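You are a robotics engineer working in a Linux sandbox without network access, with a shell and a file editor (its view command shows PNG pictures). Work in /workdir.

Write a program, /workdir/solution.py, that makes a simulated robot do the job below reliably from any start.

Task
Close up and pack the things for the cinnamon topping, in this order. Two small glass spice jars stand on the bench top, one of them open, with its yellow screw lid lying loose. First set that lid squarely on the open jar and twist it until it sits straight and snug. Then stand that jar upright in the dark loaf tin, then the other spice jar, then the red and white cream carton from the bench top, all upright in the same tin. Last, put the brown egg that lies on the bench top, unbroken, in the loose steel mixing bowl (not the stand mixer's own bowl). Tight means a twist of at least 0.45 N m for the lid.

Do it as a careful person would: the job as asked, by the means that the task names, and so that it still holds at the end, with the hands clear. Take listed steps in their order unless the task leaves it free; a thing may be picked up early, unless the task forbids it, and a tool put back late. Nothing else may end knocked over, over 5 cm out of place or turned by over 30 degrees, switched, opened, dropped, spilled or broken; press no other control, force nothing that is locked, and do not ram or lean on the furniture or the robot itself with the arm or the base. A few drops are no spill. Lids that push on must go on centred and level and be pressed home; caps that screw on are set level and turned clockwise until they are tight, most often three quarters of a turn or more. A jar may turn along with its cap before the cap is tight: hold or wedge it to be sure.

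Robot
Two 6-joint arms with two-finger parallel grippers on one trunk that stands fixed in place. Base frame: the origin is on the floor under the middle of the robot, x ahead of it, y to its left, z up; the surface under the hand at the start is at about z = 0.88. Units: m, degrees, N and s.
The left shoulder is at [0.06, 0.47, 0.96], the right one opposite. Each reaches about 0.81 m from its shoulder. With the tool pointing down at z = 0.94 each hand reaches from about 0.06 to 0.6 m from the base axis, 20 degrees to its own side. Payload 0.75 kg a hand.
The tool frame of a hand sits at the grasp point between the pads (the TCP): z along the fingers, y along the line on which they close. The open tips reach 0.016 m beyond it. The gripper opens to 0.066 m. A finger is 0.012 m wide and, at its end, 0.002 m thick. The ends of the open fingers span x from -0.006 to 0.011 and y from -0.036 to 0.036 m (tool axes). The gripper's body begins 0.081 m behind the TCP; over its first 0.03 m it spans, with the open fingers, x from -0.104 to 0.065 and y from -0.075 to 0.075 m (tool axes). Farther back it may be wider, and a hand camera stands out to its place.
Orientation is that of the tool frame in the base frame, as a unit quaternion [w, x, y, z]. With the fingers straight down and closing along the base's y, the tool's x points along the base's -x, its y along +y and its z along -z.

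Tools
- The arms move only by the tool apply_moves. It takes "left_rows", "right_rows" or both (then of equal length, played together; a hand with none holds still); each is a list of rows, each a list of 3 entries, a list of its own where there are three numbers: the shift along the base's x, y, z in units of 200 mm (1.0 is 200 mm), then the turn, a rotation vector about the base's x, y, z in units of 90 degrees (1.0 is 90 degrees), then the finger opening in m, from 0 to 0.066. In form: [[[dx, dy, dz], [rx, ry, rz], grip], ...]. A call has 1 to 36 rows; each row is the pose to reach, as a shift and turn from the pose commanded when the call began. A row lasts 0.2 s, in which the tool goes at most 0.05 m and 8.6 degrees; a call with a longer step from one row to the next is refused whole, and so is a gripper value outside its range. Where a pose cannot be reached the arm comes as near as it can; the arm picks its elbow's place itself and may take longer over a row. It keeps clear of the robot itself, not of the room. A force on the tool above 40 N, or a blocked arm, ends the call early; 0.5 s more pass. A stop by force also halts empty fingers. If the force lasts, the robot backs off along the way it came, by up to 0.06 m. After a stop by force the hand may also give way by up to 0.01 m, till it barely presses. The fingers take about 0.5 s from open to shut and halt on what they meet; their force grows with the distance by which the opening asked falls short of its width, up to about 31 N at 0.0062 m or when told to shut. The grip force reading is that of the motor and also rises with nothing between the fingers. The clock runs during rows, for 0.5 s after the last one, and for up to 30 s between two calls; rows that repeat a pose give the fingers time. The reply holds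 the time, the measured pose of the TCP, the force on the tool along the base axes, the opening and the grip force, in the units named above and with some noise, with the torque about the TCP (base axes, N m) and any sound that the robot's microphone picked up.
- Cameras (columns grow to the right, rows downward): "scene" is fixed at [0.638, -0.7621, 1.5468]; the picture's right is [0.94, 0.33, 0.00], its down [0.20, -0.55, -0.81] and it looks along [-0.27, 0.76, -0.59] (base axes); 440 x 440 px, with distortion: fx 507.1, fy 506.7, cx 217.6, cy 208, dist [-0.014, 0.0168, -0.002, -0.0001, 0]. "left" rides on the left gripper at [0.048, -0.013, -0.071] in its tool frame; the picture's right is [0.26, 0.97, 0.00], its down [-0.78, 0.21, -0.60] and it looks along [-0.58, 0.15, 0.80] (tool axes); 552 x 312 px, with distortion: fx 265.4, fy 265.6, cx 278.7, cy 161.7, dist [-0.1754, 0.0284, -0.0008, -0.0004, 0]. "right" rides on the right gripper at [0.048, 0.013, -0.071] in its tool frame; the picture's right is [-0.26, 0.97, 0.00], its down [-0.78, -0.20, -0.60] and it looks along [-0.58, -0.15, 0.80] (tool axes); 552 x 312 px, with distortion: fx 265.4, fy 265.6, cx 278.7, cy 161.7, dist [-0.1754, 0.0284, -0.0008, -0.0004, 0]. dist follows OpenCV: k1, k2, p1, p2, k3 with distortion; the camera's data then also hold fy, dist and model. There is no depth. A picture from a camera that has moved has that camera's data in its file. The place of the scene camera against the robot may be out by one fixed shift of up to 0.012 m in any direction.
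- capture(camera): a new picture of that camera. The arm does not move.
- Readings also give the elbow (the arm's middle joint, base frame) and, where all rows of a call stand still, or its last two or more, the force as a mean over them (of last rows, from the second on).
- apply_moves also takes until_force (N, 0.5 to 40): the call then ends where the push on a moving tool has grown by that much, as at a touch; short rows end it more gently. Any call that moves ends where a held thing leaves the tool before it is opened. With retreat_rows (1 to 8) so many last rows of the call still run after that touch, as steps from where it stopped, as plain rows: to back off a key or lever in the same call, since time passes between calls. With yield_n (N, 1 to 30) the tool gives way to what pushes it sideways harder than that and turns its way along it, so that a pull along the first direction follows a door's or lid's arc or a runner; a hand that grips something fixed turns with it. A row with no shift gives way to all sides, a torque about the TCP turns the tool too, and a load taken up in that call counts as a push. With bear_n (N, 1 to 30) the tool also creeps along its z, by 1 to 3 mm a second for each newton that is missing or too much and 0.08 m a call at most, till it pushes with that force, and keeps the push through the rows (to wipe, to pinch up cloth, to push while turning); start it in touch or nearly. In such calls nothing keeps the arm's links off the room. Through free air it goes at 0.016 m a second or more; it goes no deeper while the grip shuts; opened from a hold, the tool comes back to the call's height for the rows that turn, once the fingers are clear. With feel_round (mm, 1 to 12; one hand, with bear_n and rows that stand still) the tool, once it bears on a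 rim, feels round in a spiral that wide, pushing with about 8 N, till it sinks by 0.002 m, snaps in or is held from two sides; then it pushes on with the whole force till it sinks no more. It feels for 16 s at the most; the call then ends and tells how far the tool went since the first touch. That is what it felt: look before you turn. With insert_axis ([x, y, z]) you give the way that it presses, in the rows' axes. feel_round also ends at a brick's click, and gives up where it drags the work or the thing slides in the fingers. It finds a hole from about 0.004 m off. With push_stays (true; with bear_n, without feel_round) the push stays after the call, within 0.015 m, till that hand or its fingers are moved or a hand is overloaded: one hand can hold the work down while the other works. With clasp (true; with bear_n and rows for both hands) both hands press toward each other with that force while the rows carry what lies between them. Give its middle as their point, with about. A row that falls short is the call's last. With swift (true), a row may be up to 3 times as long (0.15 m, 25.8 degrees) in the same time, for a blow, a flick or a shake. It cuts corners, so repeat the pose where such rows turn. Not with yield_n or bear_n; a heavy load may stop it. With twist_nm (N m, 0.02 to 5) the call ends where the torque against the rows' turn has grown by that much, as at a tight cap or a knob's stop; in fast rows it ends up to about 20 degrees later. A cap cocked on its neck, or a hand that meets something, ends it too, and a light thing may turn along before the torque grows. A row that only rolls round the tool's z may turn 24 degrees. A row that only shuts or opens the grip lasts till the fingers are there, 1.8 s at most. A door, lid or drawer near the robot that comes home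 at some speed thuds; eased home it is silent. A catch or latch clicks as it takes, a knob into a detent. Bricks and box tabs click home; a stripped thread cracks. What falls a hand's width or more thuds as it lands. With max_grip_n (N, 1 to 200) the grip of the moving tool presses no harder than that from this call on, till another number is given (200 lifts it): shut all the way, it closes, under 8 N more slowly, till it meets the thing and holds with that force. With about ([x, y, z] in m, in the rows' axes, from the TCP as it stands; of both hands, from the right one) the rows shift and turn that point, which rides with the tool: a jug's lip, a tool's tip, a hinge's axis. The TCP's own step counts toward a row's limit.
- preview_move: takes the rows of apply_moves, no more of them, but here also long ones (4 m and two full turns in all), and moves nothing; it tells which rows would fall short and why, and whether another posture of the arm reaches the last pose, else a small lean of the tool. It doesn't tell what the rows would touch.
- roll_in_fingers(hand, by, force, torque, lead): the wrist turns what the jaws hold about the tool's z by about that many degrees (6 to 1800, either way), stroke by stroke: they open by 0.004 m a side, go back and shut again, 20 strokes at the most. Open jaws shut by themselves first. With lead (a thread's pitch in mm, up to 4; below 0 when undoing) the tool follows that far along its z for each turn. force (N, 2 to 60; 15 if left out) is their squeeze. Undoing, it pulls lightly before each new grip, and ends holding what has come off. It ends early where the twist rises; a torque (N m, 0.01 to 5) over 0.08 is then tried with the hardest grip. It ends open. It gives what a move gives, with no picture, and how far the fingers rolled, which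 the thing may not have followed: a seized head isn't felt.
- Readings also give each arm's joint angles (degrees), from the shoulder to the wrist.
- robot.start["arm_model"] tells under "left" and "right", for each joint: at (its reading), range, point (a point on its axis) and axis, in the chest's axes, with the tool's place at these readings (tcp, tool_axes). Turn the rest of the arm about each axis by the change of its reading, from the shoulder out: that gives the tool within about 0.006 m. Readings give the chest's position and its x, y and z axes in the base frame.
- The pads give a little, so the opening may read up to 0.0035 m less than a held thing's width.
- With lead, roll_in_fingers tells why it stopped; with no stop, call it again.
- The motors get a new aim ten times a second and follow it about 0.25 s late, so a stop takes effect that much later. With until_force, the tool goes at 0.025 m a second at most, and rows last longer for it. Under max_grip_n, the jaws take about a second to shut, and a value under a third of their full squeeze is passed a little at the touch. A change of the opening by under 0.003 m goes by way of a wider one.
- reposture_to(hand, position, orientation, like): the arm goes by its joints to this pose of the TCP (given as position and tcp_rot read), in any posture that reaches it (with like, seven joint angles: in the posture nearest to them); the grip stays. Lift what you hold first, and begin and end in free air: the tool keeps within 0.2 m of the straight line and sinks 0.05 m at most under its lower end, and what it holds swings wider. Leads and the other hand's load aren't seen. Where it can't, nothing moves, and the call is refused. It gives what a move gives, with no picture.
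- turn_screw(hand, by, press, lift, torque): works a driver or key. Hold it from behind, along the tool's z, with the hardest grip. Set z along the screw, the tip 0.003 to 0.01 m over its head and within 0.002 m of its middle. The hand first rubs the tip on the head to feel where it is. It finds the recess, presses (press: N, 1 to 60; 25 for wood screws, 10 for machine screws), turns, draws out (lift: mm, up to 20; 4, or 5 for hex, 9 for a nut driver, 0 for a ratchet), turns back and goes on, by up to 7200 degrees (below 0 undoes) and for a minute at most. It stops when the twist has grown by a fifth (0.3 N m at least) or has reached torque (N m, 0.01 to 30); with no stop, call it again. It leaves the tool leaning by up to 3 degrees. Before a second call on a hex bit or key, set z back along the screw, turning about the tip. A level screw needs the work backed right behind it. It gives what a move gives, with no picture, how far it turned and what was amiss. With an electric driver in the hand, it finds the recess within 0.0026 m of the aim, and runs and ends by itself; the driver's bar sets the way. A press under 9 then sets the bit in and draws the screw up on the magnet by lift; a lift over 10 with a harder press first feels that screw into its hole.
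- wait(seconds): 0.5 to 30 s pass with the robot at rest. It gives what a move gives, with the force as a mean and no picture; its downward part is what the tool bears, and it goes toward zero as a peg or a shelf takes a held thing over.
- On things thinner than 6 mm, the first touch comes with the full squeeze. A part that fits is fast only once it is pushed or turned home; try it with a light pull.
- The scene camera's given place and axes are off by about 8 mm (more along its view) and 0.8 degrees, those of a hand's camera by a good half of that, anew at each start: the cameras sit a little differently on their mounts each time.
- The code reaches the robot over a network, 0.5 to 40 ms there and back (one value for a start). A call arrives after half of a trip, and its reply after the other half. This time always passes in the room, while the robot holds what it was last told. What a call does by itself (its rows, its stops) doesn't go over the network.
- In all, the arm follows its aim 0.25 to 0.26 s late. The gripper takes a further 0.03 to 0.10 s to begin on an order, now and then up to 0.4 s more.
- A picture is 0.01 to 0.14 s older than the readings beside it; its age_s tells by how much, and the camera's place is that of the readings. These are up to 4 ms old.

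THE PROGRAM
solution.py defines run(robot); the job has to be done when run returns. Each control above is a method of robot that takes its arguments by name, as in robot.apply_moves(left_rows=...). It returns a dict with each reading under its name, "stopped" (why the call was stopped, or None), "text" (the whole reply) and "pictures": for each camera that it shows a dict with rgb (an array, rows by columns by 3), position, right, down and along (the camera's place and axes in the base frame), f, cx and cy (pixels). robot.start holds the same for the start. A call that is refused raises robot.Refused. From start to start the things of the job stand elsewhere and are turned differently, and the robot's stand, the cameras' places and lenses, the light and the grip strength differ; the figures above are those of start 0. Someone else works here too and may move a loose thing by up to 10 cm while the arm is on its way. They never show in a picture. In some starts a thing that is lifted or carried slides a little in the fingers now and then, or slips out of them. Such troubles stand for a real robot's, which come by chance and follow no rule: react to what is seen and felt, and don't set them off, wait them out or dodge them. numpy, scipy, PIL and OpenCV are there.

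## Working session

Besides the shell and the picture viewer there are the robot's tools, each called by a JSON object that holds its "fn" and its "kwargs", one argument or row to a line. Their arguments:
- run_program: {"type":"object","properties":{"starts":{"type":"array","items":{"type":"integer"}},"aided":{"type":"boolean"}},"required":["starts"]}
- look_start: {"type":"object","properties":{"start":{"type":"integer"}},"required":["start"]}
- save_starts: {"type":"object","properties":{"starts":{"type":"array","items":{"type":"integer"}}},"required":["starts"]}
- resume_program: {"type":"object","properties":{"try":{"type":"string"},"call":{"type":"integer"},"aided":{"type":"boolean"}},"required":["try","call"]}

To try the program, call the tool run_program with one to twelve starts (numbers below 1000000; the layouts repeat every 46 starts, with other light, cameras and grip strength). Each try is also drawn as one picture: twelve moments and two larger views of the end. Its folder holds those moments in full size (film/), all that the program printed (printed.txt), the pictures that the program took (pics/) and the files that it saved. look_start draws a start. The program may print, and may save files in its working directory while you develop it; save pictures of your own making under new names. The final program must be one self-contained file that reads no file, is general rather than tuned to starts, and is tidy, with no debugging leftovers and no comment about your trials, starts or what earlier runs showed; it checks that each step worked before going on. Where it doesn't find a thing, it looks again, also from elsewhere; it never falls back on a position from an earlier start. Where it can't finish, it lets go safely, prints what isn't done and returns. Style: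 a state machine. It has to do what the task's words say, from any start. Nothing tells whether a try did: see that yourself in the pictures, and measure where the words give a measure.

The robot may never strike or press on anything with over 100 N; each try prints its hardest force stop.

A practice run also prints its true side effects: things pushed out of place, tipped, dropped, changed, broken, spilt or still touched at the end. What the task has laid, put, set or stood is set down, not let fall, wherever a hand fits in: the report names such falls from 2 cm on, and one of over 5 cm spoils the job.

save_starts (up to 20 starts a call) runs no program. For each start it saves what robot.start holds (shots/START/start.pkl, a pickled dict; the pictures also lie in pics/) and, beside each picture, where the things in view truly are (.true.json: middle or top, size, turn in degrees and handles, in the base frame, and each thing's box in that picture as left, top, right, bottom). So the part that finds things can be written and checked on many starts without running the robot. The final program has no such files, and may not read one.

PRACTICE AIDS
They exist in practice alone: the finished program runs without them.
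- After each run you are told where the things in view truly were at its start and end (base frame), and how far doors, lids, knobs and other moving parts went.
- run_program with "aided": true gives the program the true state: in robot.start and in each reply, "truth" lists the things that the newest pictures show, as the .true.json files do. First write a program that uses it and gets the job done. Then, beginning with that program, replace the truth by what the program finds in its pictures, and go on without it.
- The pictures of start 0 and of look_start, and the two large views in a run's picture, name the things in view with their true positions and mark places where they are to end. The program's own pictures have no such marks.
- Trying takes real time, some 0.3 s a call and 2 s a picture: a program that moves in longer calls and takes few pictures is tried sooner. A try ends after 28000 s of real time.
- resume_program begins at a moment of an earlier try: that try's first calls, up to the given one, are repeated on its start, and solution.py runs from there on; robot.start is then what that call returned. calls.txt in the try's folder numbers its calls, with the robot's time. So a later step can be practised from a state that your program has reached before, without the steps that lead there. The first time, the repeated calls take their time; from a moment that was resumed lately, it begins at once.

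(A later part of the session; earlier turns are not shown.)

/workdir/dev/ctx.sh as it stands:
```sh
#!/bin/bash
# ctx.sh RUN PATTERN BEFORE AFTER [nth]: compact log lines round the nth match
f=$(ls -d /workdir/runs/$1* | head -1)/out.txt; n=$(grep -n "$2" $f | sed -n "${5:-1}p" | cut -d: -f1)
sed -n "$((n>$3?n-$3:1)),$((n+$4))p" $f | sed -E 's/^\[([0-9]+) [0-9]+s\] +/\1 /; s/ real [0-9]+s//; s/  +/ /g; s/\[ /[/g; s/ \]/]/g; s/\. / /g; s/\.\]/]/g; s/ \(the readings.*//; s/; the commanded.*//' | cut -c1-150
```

{"fn": "run_program", "kwargs": {
  "starts": [59801,59804,59806,59809,59812,59815,59816,59819,59823,59826,59829,59833],
  "aided": true
}}

```text
start 59801: the program ran to its end; ended at 479 s after 274 calls; force stops 0; side effects: none; picture: runs/047_start59801/film.png
truly, at the start (base frame, m): spice jar middle [0.318, -0.239, 0.93], turned 40.0 degrees; spice jar middle [0.311, 0.03, 0.93], turned -108.0 degrees; single cream carton middle [0.437, 0.253, 0.946], turned -157.0 degrees; egg middle [0.355, -0.222, 0.9], turned 8.0 degrees; lid middle [0.31, -0.12, 0.889], turned -90.0 degrees; lid middle [0.437, 0.253, 1.011], turned -158.0 degrees; lid middle [0.311, 0.03, 0.974], turned -108.0 degrees; loaf tin middle [0.44, 0.0, 0.915], turned -90.0 degrees; stand mixer beater middle [0.7, 0.49, 1.011], turned to 0.0 degrees (shut 0.0, open 180.0); mixer bowl middle [0.7, 0.472, 0.996], turned -90.0 degrees; microwave power dial middle [0.645, 0.742, 1.074], turned to 180.0 degrees (shut 0.0, open 180.0)
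truly, at the end (base frame, m): spice jar middle [0.443, -0.068, 0.934], turned 46.0 degrees; tin top [0.44, 0.0, 0.884], turned -90.0 degrees; spice jar middle [0.442, -0.001, 0.934], turned -123.0 degrees; single cream carton middle [0.441, 0.069, 0.95], turned 179.0 degrees; lid middle [0.441, 0.069, 1.015], turned 179.0 degrees; lid middle [0.443, -0.068, 0.979], turned 2.0 degrees
truly, parts that move: stand mixer beater turns from 0 (shut) to 180 (open) degrees: 0 at the start, 0 to 0 on the way, 0 at the end; microwave power dial turns from 0 (shut) to 180 (open) degrees: 180 at the start, 180 to 180 on the way, 180 at the end; top steel cabinet drawer slides from 0 (shut) to 475 (open) mm: 0 at the start, 0 to 0 on the way, 0 at the end; second steel cabinet drawer slides from 0 (shut) to 475 (open) mm: 0 at the start, 0 to 0 on the way, 0 at the end; stand mixer head turns from 0 (shut) to 50 (open) degrees: -0 at the start, -0 to -0 on the way, -0 at the end
Setback in pick: the left arm was stopped: stopped in row 9 (left hand): the held thing left the tool; the commanded pose is now the measured one
The job is done.

start 59804: the program ran to its end; ended at 473 s after 266 calls; force stops 0; side effects: none; picture: runs/047_start59804/film.png
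truly, at the start (base frame, m): spice jar middle [0.406, -0.211, 0.93], turned 83.0 degrees; tin top [0.44, 0.05, 0.884], turned -90.0 degrees; spice jar middle [0.316, 0.168, 0.93], turned -139.0 degrees; single cream carton middle [0.373, 0.26, 0.946], turned 4.0 degrees; egg middle [0.524, -0.385, 0.9], turned 165.0 degrees; bowl top [0.674, -0.231, 0.884], turned -82.0 degrees; lid middle [0.373, 0.26, 1.011], turned 4.0 degrees; lid middle [0.31, -0.07, 0.889], turned -90.0 degrees; lid middle [0.316, 0.168, 0.974], turned -139.0 degrees; loaf tin middle [0.44, 0.05, 0.915], turned -90.0 degrees; stand mixer beater middle [0.7, 0.54, 1.011], turned to 0.0 degrees (shut 0.0, open 180.0); mixer bowl middle [0.7, 0.522, 0.996], turned -90.0 degrees; raw bun middle [0.62, 0.315, 0.905]; steel mixing bowl middle [0.674, -0.231, 0.927], turned -82.0 degrees
truly, at the end (base frame, m): spice jar middle [0.442, -0.018, 0.934], turned 79.0 degrees; tin top [0.44, 0.05, 0.884], turned -90.0 degrees; spice jar middle [0.442, 0.04, 0.934], turned 161.0 degrees; single cream carton middle [0.44, 0.116, 0.95], turned -1.0 degrees; egg middle [0.67, -0.243, 0.903], turned -114.0 degrees; bowl top [0.671, -0.233, 0.884], turned -81.0 degrees; lid middle [0.44, 0.116, 1.015], turned -1.0 degrees; lid middle [0.442, 0.04, 0.978], turned 161.0 degrees; lid middle [0.442, -0.018, 0.979], turned -10.0 degrees; baking tray middle [0.384, -0.703, 0.893], turned -82.0 degrees
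truly, parts that move: stand mixer beater turns from 0 (shut) to 180 (open) degrees: 0 at the start, 0 to 0 on the way, 0 at the end; top steel cabinet drawer slides from 0 (shut) to 475 (open) mm: 0 at the start, 0 to 0 on the way, 0 at the end; second steel cabinet drawer slides from 0 (shut) to 475 (open) mm: 0 at the start, 0 to 0 on the way, 0 at the end; dial turns from 0 (shut) to 355 (open) degrees: 0 at the start, 0 to 0 on the way, 0 at the end
The job is done.

start 59806: the program ran to its end; ended at 417 s after 224 calls; force stops 0; side effects: none; picture: runs/047_start59806/film.png
truly, at the start (base frame, m): spice jar middle [0.273, -0.133, 0.93], turned 174.0 degrees; tin top [0.427, 0.105, 0.884], turned -93.0 degrees; spice jar middle [0.289, 0.227, 0.93], turned -7.0 degrees; single cream carton middle [0.402, 0.346, 0.946], turned -38.0 degrees; egg middle [0.268, -0.345, 0.899], turned -45.0 degrees; bowl top [0.638, -0.232, 0.884], turned 31.0 degrees; lid middle [0.289, 0.227, 0.974], turned -7.0 degrees; lid middle [0.31, -0.07, 0.889], turned -90.0 degrees; loaf tin middle [0.427, 0.105, 0.915], turned -93.0 degrees; raw bun middle [0.616, 0.13, 0.902]
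truly, at the end (base frame, m): spice jar middle [0.423, 0.031, 0.934], turned 137.0 degrees; tin top [0.427, 0.105, 0.884], turned -93.0 degrees; spice jar middle [0.425, 0.096, 0.934], turned -23.0 degrees; single cream carton middle [0.43, 0.172, 0.95], turned -93.0 degrees; egg middle [0.63, -0.227, 0.903], turned 131.0 degrees; bowl top [0.64, -0.233, 0.884], turned 30.0 degrees; lid middle [0.43, 0.172, 1.015], turned -93.0 degrees; lid middle [0.425, 0.096, 0.978], turned -23.0 degrees; loaf tin middle [0.427, 0.105, 0.915], turned -93.0 degrees; lid middle [0.423, 0.031, 0.979], turned 48.0 degrees; baking tray middle [0.384, -0.703, 0.893], turned -82.0 degrees; stiff baking liner middle [0.384, -0.703, 0.882], turned -82.0 degrees; raw bun middle [0.62, 0.315, 0.905]
truly, parts that move: top steel cabinet drawer slides from 0 (shut) to 475 (open) mm: 0 at the start, 0 to 0 on the way, 0 at the end; second steel cabinet drawer slides from 0 (shut) to 475 (open) mm: 0 at the start, 0 to 0 on the way, 0 at the end; stand mixer beater turns from 0 (shut) to 180 (open) degrees: 0 at the start, 0 to 0 on the way, 0 at the end; dry goods cupboard door turns from 0 (shut) to 108 (open) degrees: 0 at the start, 0 to 0 on the way, 0 at the end; dial turns from 0 (shut) to 355 (open) degrees: 0 at the start, 0 to 0 on the way, 0 at the end
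The job is done.

start 59809: the program ran to its end; ended at 454 s after 248 calls; force stops 0; side effects: none; picture: runs/047_start59809/film.png
truly, at the start (base frame, m): spice jar middle [0.404, -0.215, 0.93], turned 160.0 degrees; tin top [0.402, 0.075, 0.884], turned 90.0 degrees; spice jar middle [0.274, 0.148, 0.93], turned 7.0 degrees; single cream carton middle [0.401, 0.292, 0.946], turned 158.0 degrees; egg middle [0.325, -0.308, 0.899], turned 4.0 degrees; bowl top [0.628, -0.247, 0.884], turned 0.0 degrees; lid middle [0.274, 0.148, 0.974], turned 7.0 degrees; lid middle [0.31, -0.12, 0.889], turned -90.0 degrees; lid middle [0.401, 0.292, 1.011], turned 158.0 degrees; loaf tin middle [0.402, 0.075, 0.915], turned 90.0 degrees; steel mixing bowl middle [0.628, -0.247, 0.927], turned 0.0 degrees; raw bun middle [0.616, 0.08, 0.902]
truly, at the end (base frame, m): spice jar middle [0.404, 0.001, 0.934], turned 114.0 degrees; tin top [0.402, 0.075, 0.884], turned 90.0 degrees; spice jar middle [0.403, 0.064, 0.934], turned -9.0 degrees; single cream carton middle [0.404, 0.143, 0.95], turned 90.0 degrees; egg middle [0.623, -0.25, 0.903], turned 83.0 degrees; bowl top [0.628, -0.247, 0.884], turned 0.0 degrees; lid middle [0.404, 0.143, 1.015], turned 90.0 degrees; lid middle [0.403, 0.064, 0.978], turned -9.0 degrees; loaf tin middle [0.402, 0.075, 0.915], turned 90.0 degrees; lid middle [0.404, 0.001, 0.979], turned -49.0 degrees
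truly, parts that move: top steel cabinet drawer slides from 0 (shut) to 475 (open) mm: 0 at the start, 0 to 0 on the way, 0 at the end; second steel cabinet drawer slides from 0 (shut) to 475 (open) mm: 0 at the start, 0 to 0 on the way, 0 at the end; stand mixer beater turns from 0 (shut) to 180 (open) degrees: 0 at the start, 0 to 0 on the way, 0 at the end; stand mixer head turns from 0 (shut) to 50 (open) degrees: -0 at the start, -0 to -0 on the way, -0 at the end
The job is done.

start 59812: the program ran to its end; ended at 490 s after 269 calls; force stops 0; side effects: none; picture: runs/047_start59812/film.png
truly, at the start (base frame, m): spice jar middle [0.371, -0.206, 0.93], turned 178.0 degrees; tin top [0.49, 0.05, 0.884], turned -90.0 degrees; spice jar middle [0.383, 0.272, 0.93], turned -43.0 degrees; single cream carton middle [0.485, 0.329, 0.946], turned 167.0 degrees; egg middle [0.586, -0.346, 0.9], turned 76.0 degrees; bowl top [0.74, -0.187, 0.884], turned -92.0 degrees; lid middle [0.383, 0.272, 0.974], turned -43.0 degrees; lid middle [0.36, -0.07, 0.889], turned -90.0 degrees; lid middle [0.485, 0.329, 1.011], turned 167.0 degrees; loaf tin middle [0.49, 0.05, 0.915], turned -90.0 degrees
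truly, at the end (base frame, m): spice jar middle [0.49, -0.024, 0.934], turned 160.0 degrees; spice jar middle [0.494, 0.04, 0.934], turned -71.0 degrees; single cream carton middle [0.49, 0.116, 0.95], turned -179.0 degrees; egg middle [0.728, -0.206, 0.903], turned 88.0 degrees; bowl top [0.742, -0.187, 0.884], turned -90.0 degrees; lid middle [0.49, 0.116, 1.015], turned -179.0 degrees; lid middle [0.494, 0.04, 0.978], turned -71.0 degrees
truly, parts that move: top steel cabinet drawer slides from 0 (shut) to 475 (open) mm: 0 at the start, 0 to 0 on the way, 0 at the end; second steel cabinet drawer slides from 0 (shut) to 475 (open) mm: 0 at the start, 0 to 0 on the way, 0 at the end; right bench fridge door turns from 0 (shut) to 105 (open) degrees: 0 at the start, 0 to 0 on the way, 0 at the end; stand mixer beater turns from 0 (shut) to 180 (open) degrees: 0 at the start, 0 to 0 on the way, 0 at the end; stand mixer head turns from 0 (shut) to 50 (open) degrees: -0 at the start, -0 to -0 on the way, -0 at the end; dial turns from 0 (shut) to 355 (open) degrees: 0 at the start, 0 to 0 on the way, 0 at the end
The job is done.

start 59815: the program ran to its end; ended at 490 s after 265 calls; force stops 0; side effects: none; picture: runs/047_start59815/film.png
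truly, at the start (base frame, m): spice jar middle [0.495, -0.174, 0.93], turned 161.0 degrees; tin top [0.49, 0.1, 0.884], turned -90.0 degrees; spice jar middle [0.329, 0.155, 0.93], turned 166.0 degrees; single cream carton middle [0.363, 0.338, 0.946], turned -161.0 degrees; egg middle [0.531, -0.252, 0.899], turned -111.0 degrees; lid middle [0.329, 0.155, 0.974], turned 166.0 degrees; lid middle [0.363, 0.338, 1.011], turned -161.0 degrees; lid middle [0.36, -0.02, 0.889], turned -90.0 degrees; loaf tin middle [0.49, 0.1, 0.915], turned -90.0 degrees
truly, at the end (base frame, m): spice jar middle [0.491, 0.024, 0.934], turned 152.0 degrees; spice jar middle [0.49, 0.089, 0.934], turned 151.0 degrees; single cream carton middle [0.489, 0.165, 0.95], turned 180.0 degrees; egg middle [0.724, -0.204, 0.903], turned -89.0 degrees; lid middle [0.489, 0.165, 1.015], turned 180.0 degrees; lid middle [0.49, 0.089, 0.978], turned 151.0 degrees; baking tray middle [0.434, -0.653, 0.893], turned -82.0 degrees; stiff baking liner middle [0.434, -0.653, 0.882], turned -82.0 degrees; loaf tin middle [0.49, 0.1, 0.915], turned -90.0 degrees
truly, parts that move: top steel cabinet drawer slides from 0 (shut) to 475 (open) mm: 0 at the start, 0 to 0 on the way, 0 at the end; second steel cabinet drawer slides from 0 (shut) to 475 (open) mm: 0 at the start, 0 to 0 on the way, 0 at the end; dial turns from 0 (shut) to 355 (open) degrees: 0 at the start, 0 to 0 on the way, 0 at the end
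The job is done.

start 59816: the program ran to its end; ended at 568 s after 325 calls; force stops 0; side effects: none; picture: runs/047_start59816/film.png
truly, at the start (base frame, m): spice jar middle [0.335, -0.213, 0.93], turned 139.0 degrees; tin top [0.49, 0.1, 0.884], turned -90.0 degrees; spice jar middle [0.346, 0.22, 0.93], turned -171.0 degrees; single cream carton middle [0.46, 0.419, 0.946], turned 85.0 degrees; egg middle [0.479, -0.124, 0.899], turned 16.0 degrees; bowl top [0.678, -0.18, 0.884], turned 20.0 degrees; lid middle [0.346, 0.22, 0.974], turned -171.0 degrees; lid middle [0.36, -0.02, 0.889], turned -90.0 degrees; loaf tin middle [0.49, 0.1, 0.915], turned -90.0 degrees; lid middle [0.46, 0.419, 1.011], turned 85.0 degrees
truly, at the end (base frame, m): spice jar middle [0.49, 0.023, 0.934], turned 137.0 degrees; tin top [0.49, 0.1, 0.884], turned -90.0 degrees; spice jar middle [0.491, 0.09, 0.934], turned 161.0 degrees; single cream carton middle [0.494, 0.164, 0.95], turned 89.0 degrees; egg middle [0.684, -0.211, 0.904], turned 94.0 degrees; bowl top [0.679, -0.182, 0.884], turned 25.0 degrees; lid middle [0.494, 0.164, 1.015], turned 89.0 degrees; lid middle [0.491, 0.09, 0.978], turned 161.0 degrees; baking tray middle [0.434, -0.653, 0.893], turned -82.0 degrees; stiff baking liner middle [0.434, -0.653, 0.882], turned -82.0 degrees; loaf tin middle [0.49, 0.1, 0.915], turned -90.0 degrees; lid middle [0.49, 0.023, 0.979], turned -3.0 degrees
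truly, parts that move: top steel cabinet drawer slides from 0 (shut) to 475 (open) mm: 0 at the start, 0 to 0 on the way, 0 at the end; second steel cabinet drawer slides from 0 (shut) to 475 (open) mm: 0 at the start, 0 to 0 on the way, 0 at the end; stand mixer beater turns from 0 (shut) to 180 (open) degrees: 0 at the start, 0 to 0 on the way, 0 at the end; stand mixer head turns from 0 (shut) to 50 (open) degrees: -0 at the start, -0 to -0 on the way, -0 at the end; dial turns from 0 (shut) to 355 (open) degrees: 0 at the start, 0 to 0 on the way, 0 at the end
Setback in carry: there is no way to bring the lid to its place
Setback in carry: there is no way to bring the lid to its place
Setback in carry: there is no way to bring the lid to its place
Setback in carry: there is no way to bring the lid to its place
Setback in carry: there is no way to bring the lid to its place
Setback in carry: there is no way to bring the lid to its place
The job is done.

start 59819: the program ran to its end; ended at 498 s after 280 calls; force stops 0; side effects: none; picture: runs/047_start59819/film.png
truly, at the start (base frame, m): spice jar middle [0.288, -0.308, 0.93], turned 14.0 degrees; tin top [0.44, 0.0, 0.884], turned -90.0 degrees; spice jar middle [0.286, 0.065, 0.93], turned -156.0 degrees; single cream carton middle [0.347, 0.272, 0.946], turned -163.0 degrees; egg middle [0.3, -0.383, 0.899], turned -83.0 degrees; bowl top [0.697, -0.156, 0.884], turned 168.0 degrees; lid middle [0.347, 0.272, 1.011], turned -163.0 degrees; lid middle [0.31, -0.12, 0.889], turned -90.0 degrees; lid middle [0.286, 0.065, 0.974], turned -156.0 degrees; loaf tin middle [0.44, 0.0, 0.915], turned -90.0 degrees; stand mixer beater middle [0.7, 0.49, 1.011], turned to 0.0 degrees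 (shut 0.0, open 180.0); mixer bowl middle [0.7, 0.472, 0.996], turned -90.0 degrees; microwave power dial middle [0.646, 0.741, 1.074], turned to 180.0 degrees (shut 0.0, open 180.0)
truly, at the end (base frame, m): spice jar middle [0.442, -0.07, 0.934], turned 29.0 degrees; tin top [0.44, 0.0, 0.884], turned -90.0 degrees; spice jar middle [0.442, -0.009, 0.934], turned -157.0 degrees; single cream carton middle [0.44, 0.068, 0.95], turned -179.0 degrees; egg middle [0.699, -0.157, 0.903], turned 175.0 degrees; bowl top [0.699, -0.154, 0.884], turned 177.0 degrees; lid middle [0.44, 0.068, 1.015], turned -179.0 degrees; lid middle [0.442, -0.07, 0.979], turned 13.0 degrees; lid middle [0.442, -0.009, 0.978], turned -157.0 degrees
truly, parts that move: stand mixer beater turns from 0 (shut) to 180 (open) degrees: 0 at the start, 0 to 0 on the way, 0 at the end; microwave power dial turns from 0 (shut) to 180 (open) degrees: 180 at the start, 180 to 180 on the way, 180 at the end; top steel cabinet drawer slides from 0 (shut) to 475 (open) mm: 0 at the start, 0 to 0 on the way, 0 at the end; second steel cabinet drawer slides from 0 (shut) to 475 (open) mm: 0 at the start, 0 to 0 on the way, 0 at the end; dry goods cupboard door turns from 0 (shut) to 108 (open) degrees: 0 at the start, 0 to 0 on the way, 0 at the end
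The job is done.

start 59823: the program ran to its end; ended at 536 s after 285 calls; force stops 0; side effects: none; picture: runs/047_start59823/film.png
truly, at the start (base frame, m): spice jar middle [0.414, -0.184, 0.93], turned 166.0 degrees; tin top [0.49, 0.05, 0.884], turned -90.0 degrees; spice jar middle [0.366, 0.134, 0.93], turned -66.0 degrees; single cream carton middle [0.477, 0.255, 0.946], turned -89.0 degrees; egg middle [0.466, -0.267, 0.9], turned 143.0 degrees; bowl top [0.704, -0.118, 0.884], turned -88.0 degrees; lid middle [0.36, -0.07, 0.889], turned -90.0 degrees; lid middle [0.477, 0.255, 1.011], turned -89.0 degrees; lid middle [0.366, 0.134, 0.974], turned -66.0 degrees; loaf tin middle [0.49, 0.05, 0.915], turned -90.0 degrees
truly, at the end (base frame, m): spice jar middle [0.491, -0.01, 0.934], turned 179.0 degrees; tin top [0.49, 0.05, 0.884], turned -90.0 degrees; spice jar middle [0.493, 0.051, 0.934], turned -82.0 degrees; single cream carton middle [0.492, 0.118, 0.95], turned -90.0 degrees; egg middle [0.686, -0.122, 0.903], turned -34.0 degrees; bowl top [0.704, -0.12, 0.884], turned -86.0 degrees; lid middle [0.492, 0.118, 1.015], turned -90.0 degrees; lid middle [0.493, 0.051, 0.978], turned -82.0 degrees
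truly, parts that move: top steel cabinet drawer slides from 0 (shut) to 475 (open) mm: 0 at the start, 0 to 0 on the way, 0 at the end; second steel cabinet drawer slides from 0 (shut) to 475 (open) mm: 0 at the start, 0 to 0 on the way, 0 at the end; stand mixer beater turns from 0 (shut) to 180 (open) degrees: 0 at the start, 0 to 0 on the way, 0 at the end; stand mixer head turns from 0 (shut) to 50 (open) degrees: -0 at the start, -0 to -0 on the way, -0 at the end
The job is done.

start 59826: the program ran to its end; ended at 443 s after 250 calls; force stops 0; side effects: none; picture: runs/047_start59826/film.png
truly, at the start (base frame, m): spice jar middle [0.481, -0.205, 0.93], turned -152.0 degrees; tin top [0.49, 0.05, 0.884], turned -90.0 degrees; spice jar middle [0.368, 0.077, 0.93], turned -111.0 degrees; single cream carton middle [0.511, 0.335, 0.946], turned 169.0 degrees; egg middle [0.455, -0.314, 0.9], turned -160.0 degrees; lid middle [0.511, 0.335, 1.011], turned 169.0 degrees; lid middle [0.36, -0.07, 0.889], turned -90.0 degrees; lid middle [0.368, 0.077, 0.974], turned -111.0 degrees; loaf tin middle [0.49, 0.05, 0.915], turned -90.0 degrees; steel mixing bowl middle [0.669, -0.234, 0.927], turned -76.0 degrees
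truly, at the end (base frame, m): spice jar middle [0.493, -0.012, 0.934], turned -156.0 degrees; spice jar middle [0.491, 0.041, 0.934], turned -127.0 degrees; single cream carton middle [0.491, 0.116, 0.95], turned 90.0 degrees; lid middle [0.491, 0.116, 1.015], turned 90.0 degrees; lid middle [0.491, 0.041, 0.978], turned -127.0 degrees
truly, parts that move: top steel cabinet drawer slides from 0 (shut) to 475 (open) mm: 0 at the start, 0 to 0 on the way, 0 at the end; second steel cabinet drawer slides from 0 (shut) to 475 (open) mm: 0 at the start, 0 to 0 on the way, 0 at the end; stand mixer beater turns from 0 (shut) to 180 (open) degrees: 0 at the start, 0 to 0 on the way, 0 at the end; stand mixer head turns from 0 (shut) to 50 (open) degrees: -0 at the start, -0 to -0 on the way, -0 at the end; stand mixer speed dial turns from 0 (shut) to 120 (open) degrees: 0 at the start, 0 to 0 on the way, 0 at the end
The job is done.

start 59829: the program ran to its end; ended at 583 s after 296 calls; force stops 0; side effects: none; picture: runs/047_start59829/film.png
truly, at the start (base frame, m): spice jar middle [0.317, -0.292, 0.93], turned 179.0 degrees; tin top [0.44, 0.0, 0.884], turned -90.0 degrees; spice jar middle [0.299, 0.222, 0.93], turned 139.0 degrees; single cream carton middle [0.427, 0.285, 0.946], turned 1.0 degrees; egg middle [0.384, -0.339, 0.899], turned 18.0 degrees; bowl top [0.65, -0.145, 0.884], turned 0.0 degrees; lid middle [0.427, 0.285, 1.011], turned 1.0 degrees; lid middle [0.31, -0.12, 0.889], turned -90.0 degrees; lid middle [0.299, 0.222, 0.974], turned 139.0 degrees; loaf tin middle [0.44, 0.0, 0.915], turned -90.0 degrees; stand mixer beater middle [0.7, 0.49, 1.011], turned to 0.0 degrees (shut 0.0, open 180.0); mixer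 bowl middle [0.7, 0.472, 0.996], turned -90.0 degrees; steel mixing bowl middle [0.65, -0.145, 0.927], turned 0.0 degrees
truly, at the end (base frame, m): spice jar middle [0.445, -0.067, 0.934], turned -155.0 degrees; tin top [0.44, 0.0, 0.884], turned -90.0 degrees; spice jar middle [0.441, -0.005, 0.934], turned 127.0 degrees; single cream carton middle [0.441, 0.065, 0.95], turned 0.0 degrees; egg middle [0.638, -0.143, 0.903], turned 160.0 degrees; bowl top [0.65, -0.142, 0.884], turned -1.0 degrees; lid middle [0.441, 0.065, 1.015], turned 0.0 degrees; lid middle [0.445, -0.067, 0.979], turned -7.0 degrees
truly, parts that move: stand mixer beater turns from 0 (shut) to 180 (open) degrees: 0 at the start, 0 to 0 on the way, 0 at the end; top steel cabinet drawer slides from 0 (shut) to 475 (open) mm: 0 at the start, 0 to 0 on the way, 0 at the end; second steel cabinet drawer slides from 0 (shut) to 475 (open) mm: 0 at the start, 0 to 0 on the way, 0 at the end; right bench fridge door turns from 0 (shut) to 105 (open) degrees: 0 at the start, 0 to 0 on the way, 0 at the end; stand mixer head turns from 0 (shut) to 50 (open) degrees: -0 at the start, -0 to -0 on the way, -0 at the end
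Setback in survey: not seen: other jar
The job is done.

start 59833: the program ran to its end; ended at 458 s after 256 calls; force stops 0; side effects: none; picture: runs/047_start59833/film.png
truly, at the start (base frame, m): spice jar middle [0.33, -0.06, 0.93], turned 179.0 degrees; tin top [0.44, 0.0, 0.884], turned -90.0 degrees; spice jar middle [0.309, 0.227, 0.93], turned -13.0 degrees; single cream carton middle [0.307, 0.309, 0.946], turned -91.0 degrees; egg middle [0.463, -0.251, 0.899], turned 19.0 degrees; lid middle [0.309, 0.227, 0.974], turned -13.0 degrees; lid middle [0.307, 0.309, 1.011], turned -91.0 degrees; lid middle [0.31, -0.12, 0.889], turned -90.0 degrees; loaf tin middle [0.44, 0.0, 0.915], turned -90.0 degrees; raw bun middle [0.616, 0.08, 0.902]
truly, at the end (base frame, m): spice jar middle [0.442, -0.07, 0.934], turned 178.0 degrees; tin top [0.44, 0.0, 0.884], turned -90.0 degrees; spice jar middle [0.443, -0.001, 0.934], turned -87.0 degrees; single cream carton middle [0.441, 0.064, 0.95], turned -90.0 degrees; lid middle [0.441, 0.064, 1.015], turned -90.0 degrees; lid middle [0.442, -0.07, 0.979], turned -7.0 degrees
truly, parts that move: top steel cabinet drawer slides from 0 (shut) to 475 (open) mm: 0 at the start, 0 to 0 on the way, 0 at the end; second steel cabinet drawer slides from 0 (shut) to 475 (open) mm: 0 at the start, 0 to 0 on the way, 0 at the end; right bench fridge door turns from 0 (shut) to 105 (open) degrees: 0 at the start, 0 to 0 on the way, 0 at the end; stand mixer beater turns from 0 (shut) to 180 (open) degrees: 0 at the start, 0 to 0 on the way, 0 at the end; dial turns from 0 (shut) to 355 (open) degrees: 0 at the start, 0 to 0 on the way, 0 at the end
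The job is done.
```

```bash
cd /workdir; dev/ctx.sh 047_start59816 "Setback" 16 70 1 2>/dev/null | cut -c1-200; cat dev/sumrun.py | head -30; python3 dev/sumrun.py 047 | cut -c1-250
```

```text
71 r [0.3278 -0.1201 1.0105] err [0.5 -1 -0.9] 0.4 F [0 -0 4] w 0.0592 
72 sight open jar [72] d [1 0.6 1.5] [0.3283 -0.1185 0.8818] tilt0 s0.60 
72 == pick lid
72 plan right cost 12.2 lean 0 h 0.017 q [57 42 56 0 82 -3] goal [0.3273 -0.1191 0.9694]
73 r [0.352 -0.0145 0.9617] err [-1.3 -1.7 -2.9] 0.5 F [-11 -19 -4] w 0.0592 
74 sight lid [74] d [-0.6 0.8 0.8] [0.3527 -0.012 0.8834] tilt0 s0.54 
75 r [0.3535 -0.0107 0.9682] err [0.9 1.3 2.8] 0.4 F [-16 -26 -8] w 0.0592 
76 r [0.3516 -0.0104 0.9681] err [-1 1.6 2.7] 0.5 F [17 27 4] w 0.0592 
77 r [0.3543 -0.0124 0.9102] err [1.6 -0.4 -2.2] 0.3 F [3 5 6] w 0.0592 
78 r [0.3531 -0.0131 0.9003] err [0.4 -1.1 -0] 0.1 F [4 5 6] w 0.0592 
79 grip r 0.0 w 0.0375 32.1 [0.3527 -0.0127 0.8998] 
81 r [0.3527 -0.0104 1.0198] err [-0.6 2.4 -0.6] 0.5 F [-10 -15 -7] w 0.0375 
81 == carry lid
82 truth lid [0.361, -0.019, 1.009] -90.0 0
82 load lid [82] w 0.0375 slid(tool) [-1.3 0.2 2.1] [0 1.5 -0] [0.3533 -0.0088 1.0013] tilt1 s0.53 print - sank 2
83 track open jar [83] d [-1 -1 1] 0.53 wide [-0 -11 3] 0.54
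83 !! Setback in carry: there is no way to bring the lid to its place
83 == recover lid
83 == carry lid
84 load lid [84] w 0.0375 slid(tool) [-0 -0 0] [0 0.4 0] [0.3534 -0.0089 1.0013] tilt2 s0.53 print - sank 0
85 !! Setback in carry: there is no way to bring the lid to its place
85 == recover lid
85 == carry lid
86 load lid [86] w 0.0375 slid(tool) [-0.1 -0.1 0.1] [-0 0.1 -0] [0.3535 -0.0088 1.0012] tilt2 s0.52 print - sank 0
87 !! Setback in carry: there is no way to bring the lid to its place
87 == recover lid
87 == carry lid
88 load lid [88] w 0.0375 slid(tool) [-0.1 -0.1 -0] [-0 -0.5 -0] [0.3537 -0.0087 1.0012] tilt1 s0.51 print - sank -0
89 !! Setback in carry: there is no way to bring the lid to its place
89 == recover lid
89 == carry lid
90 load lid [90] w 0.0375 slid(tool) [0.1 0 -0.1] [0 1.1 -0] [0.3535 -0.0089 1.0014] tilt2 s0.51 print - sank -0
91 !! Setback in carry: there is no way to bring the lid to its place
91 == recover lid
91 == carry lid
92 load lid [92] w 0.0375 slid(tool) [-0 -0.1 -0] [0 0.1 -0] [0.3536 -0.009 1.0014] tilt2 s0.52 print - sank -0
93 !! Setback in carry: there is no way to bring the lid to its place
93 == recover lid
94 r [0.3521 -0.0112 1.0076] err [-0.6 -0.9 2.8] 0.3 F [19 30 9] w 0.0375 press 
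95 r [0.3515 -0.0125 0.9958] err [-0.6 -1.3 3.2] 0.1 F [12 21 4] w 0.0375 press 
96 r [0.3507 -0.0137 0.983] err [-0.7 -1.2 2.2] 0.3 F [18 30 7] w 0.0375 press 
97 r [0.3508 -0.0139 0.9697] err [0.1 -0.3 1.8] 0.3 F [18 29 6] w 0.0375 press 
98 r [0.3508 -0.0147 0.9576] err [0 -0.8 2.9] 0.1 F [16 27 5] w 0.0375 press 
99 r [0.3502 -0.0159 0.9433] err [-0.5 -1.2 0.7] 0.2 F [13 19 5] w 0.0375 press 
100 r [0.3498 -0.0175 0.9287] err [-0.4 -1.6 0.5] 0.3 F [3 3 6] w 0.0375 press 
101 r [0.3488 -0.0187 0.9143] err [-1 -1.3 0.6] 0.2 F [2 4 7] w 0.0375 press 
102 r [0.348 -0.0199 0.9005] err [-0.7 -1.2 1.2] 0.3 F [3 4 6] w 0.0375 press 
103 r [0.3486 -0.0199 0.9] err [0.6 -0.1 14.4] 1.0 F [-2 -3 17] w 0.0375 press 
105 grip r 0.0515 w 0.0515 0.1 [0.3482 -0.02 0.9] 
106 r [0.348 -0.0203 0.9768] err [-0.1 -0.3 1.8] 0.3 F [-15 -24 -8] w 0.0515 
106 == review lid
107 truth lid [0.356, -0.027, 0.889] -92.0 0
108 l [0.2697 0.3791 1.1696] err [-0.3 -0.9 -0.4] 0.4 F [0 2 -8] w 0.066 
109 r [0.2716 -0.3809 1.17] err [1.6 -0.9 -0] 0.5 F [9 4 9] w 0.0515 
111 sight lid [107, 110] d [-0.6 -0.6 -0.8] [0.3486 -0.0187 0.8824] tilt2 s0.55 
111 track lid [107, 110] d [0 0 -0] 0.59 wide [-0 -0 1] 0.55
111 == choose lid
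111 == find_neck lid
112 r [0.3261 -0.1193 1.009] err [-2.2 -0.8 -3.9] 0.7 F [-7 -11 -2] w 0.0595 
113 sight open jar [113] d [0.1 -0.4 0.9] [0.3284 -0.1189 0.8827] tilt0 s0.64 
113 == pick lid
113 plan right cost 12.7 lean 2 h 0.017 q [57 42 56 -0 84 14] goal [0.3283 -0.1185 0.9708]
114 l [0.2711 0.3803 1.1706] err [1.1 0.3 0.6] 0.3 F [2 -4 6] w 0.066 
115 r [0.3506 -0.0166 0.968] err [0.8 -0.1 3.6] 0.3 F [4 4 8] w 0.0595 
116 sight lid [116] d [0.1 0.1 0.4] [0.3486 -0.0187 0.8828] tilt2 s0.58 
117 r [0.3492 -0.0149 0.9637] err [-0.7 1.5 -1.1] 0.3 F [-1 -3 3] w 0.0595 
118 r [0.3502 -0.0176 0.9095] err [1.1 0.2 -2.4] 0.1 F [-5 -6 2] w 0.0595 
119 r [0.3493 -0.0193 0.9004] err [0.4 -1.1 0.6] 0.3 F [6 6 5] w 0.0595 
120 grip r 0.0 w 0.0375 31.7 [0.349 -0.019 0.8989] 
122 r [0.3474 -0.0176 1.0228] err [-1.4 0.6 0.9] 0.5 F [-16 -26 -11] w 0.0375 
122 == carry lid
123 truth lid [0.356, -0.027, 1.013] -91.0 1
123 load lid [123] w 0.0375 slid(tool) [-1.3 -0.3 0.9] [-0 3.1 0] [0.3484 -0.0173 1.0058] tilt4 s0.50 print - sank 1
125 r [0.3282 -0.1203 1.0253] err [1.6 -0.2 2.5] 0.4 F [12 17 5] w 0.0372 
126 truth lid [0.337, -0.129, 1.015] -88.0 5
126 load lid [126] w 0.0372 slid(tool) [-0.5 -0.2 0.2] [0 -1 -0] [0.3306 -0.1188 1.0083] tilt1 s0.57 print - sank 0
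127 track open jar [126, 127] d [-1 -0 1] 0.63 wide [-1 -0 -0] 0.61
127 track egg [127] d [0 -1 -0] 0.35 wide [1 -1 -0] 0.34
127 == set_down lid
128 r [0.3269 -0.1209 1.0054] err [0.7 -0.6 -1.4] 0.2 F [2 3 7] w 0.0372 
129 r [0.3257 -0.1202 1.0052] err [-0.5 0.1 -1.6] 0.3 F [-2 -5 -5] w 0.0372 
130 r [0.326 -0.1199 1.0089] err [-0.2 0.4 2.1] 0.3 F [6 8 -0] w 0.0372 
131 r [0.3263 -0.1206 1.006] err [0 -0.3 -0.8] 0.2 F [3 3 7] w 0.0372 
132 r [0.3277 -0.1187 0.9989] err [1.5 1.5 7.1] 0.7 F [7 9 20] w 0.0372 press 
133 r [0.3271 -0.1192 1.0099] err [-0.6 1.1 3.1] 0.1 F [-8 -9 -8] w 0.0372 
134 r [0.3273 -0.1198 1.0053] err [-0.3 0.5 -1.5] 0.3 F [12 16 5] w 0.0372 
135 r [0.3281 -0.1209 1.0081] err [0.5 -0.6 1.3] 0.1 F [-2 -2 -8] w 0.0372 
"""sumrun.py RUN: per start: torque peak, pecks, searches, last truth of egg and bowl"""
import glob,pickle,sys,re,numpy as np
for d in sorted(glob.glob(f'/workdir/runs/{sys.argv[1]}*')):
    D=pickle.load(open(d+'/log.pkl','rb')); txt=open(d+'/out.txt').read(); last={}; first={}
    for c in D['calls']:
        for t in c[2].get('truth') or []:
            if 'centre' in t: last[t['name']]=t['centre']; first.setdefault(t['name'],t['centre'])
    tz=[float(x) for x in re.findall(r'Tz (-?[\d.]+)',txt)]; turned=re.findall(r'turned ([\d.]+) tight True',txt)
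    e,b,b0=(np.array(x) for x in (last.get('egg',[0]*3),last.get('steel mixing bowl',[0]*3),first.get('steel mixing bowl',[0]*3)))
    F=max(np.linalg.norm(c[2][h+'_wrist_force']) for c in D['calls'] for h in ('left','right') if h+'_wrist_force' in c[2])
    print(d[-12:],f'Tz {max(tz,default=0):.2f} turned',[round(float(t)) for t in turned],'egg-bowl',((e-b)*1000).round(0),'bowl moved',round(np.linalg.norm(b-b0)*1000),'search',txt.count('SEARCH'),'seek',txt.count('== seek'),'picks',''.join(x[0] if x[:2]!='ot' else 'J' for x in re.findall(r'== pick (.*?) real',txt)),f'F {F:.0f}')
7_start59801 Tz 0.71 turned [264] egg-bowl [-13.  -7. -23.] bowl moved 30 search 0 seek 0 picks oloJccbe F 34
7_start59804 Tz 0.75 turned [258] egg-bowl [ -1. -10. -24.] bowl moved 4 search 0 seek 0 picks oloJcbeb F 32
7_start59806 Tz 0.86 turned [261] egg-bowl [-10.   6. -24.] bowl moved 2 search 0 seek 0 picks loJce F 31
7_start59809 Tz 0.69 turned [256] egg-bowl [ -5.  -3. -24.] bowl moved 0 search 1 seek 0 picks oloJce F 34
7_start59812 Tz 0.76 turned [258] egg-bowl [-14. -19. -24.] bowl moved 2 search 0 seek 0 picks oloJcbeb F 31
7_start59815 Tz 0.77 turned [258] egg-bowl [-18. -11. -24.] bowl moved 1 search 0 seek 0 picks oloJcbeb F 35
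7_start59816 Tz 0.72 turned [257] egg-bowl [  5. -29. -23.] bowl moved 2 search 1 seek 0 picks olloJcbbeb F 37
7_start59819 Tz 0.69 turned [257] egg-bowl [  0.  -3. -24.] bowl moved 3 search 0 seek 0 picks oloJcbeb F 32
7_start59823 Tz 0.69 turned [260] egg-bowl [-18.  -2. -24.] bowl moved 2 search 1 seek 0 picks oloJcbebb F 32
7_start59826 Tz 0.73 turned [264] egg-bowl [-14.  -2. -23.] bowl moved 29 search 0 seek 0 picks oloJcbe F 30
7_start59829 Tz 0.73 turned [260] egg-bowl [-12.  -1. -24.] bowl moved 3 search 1 seek 0 picks oloJcbbeb F 32
7_start59833 Tz 0.77 turned [256] egg-bowl [ -5. -14. -24.] bowl moved 24 search 0 seek 0 picks oloJcbe F 35
```

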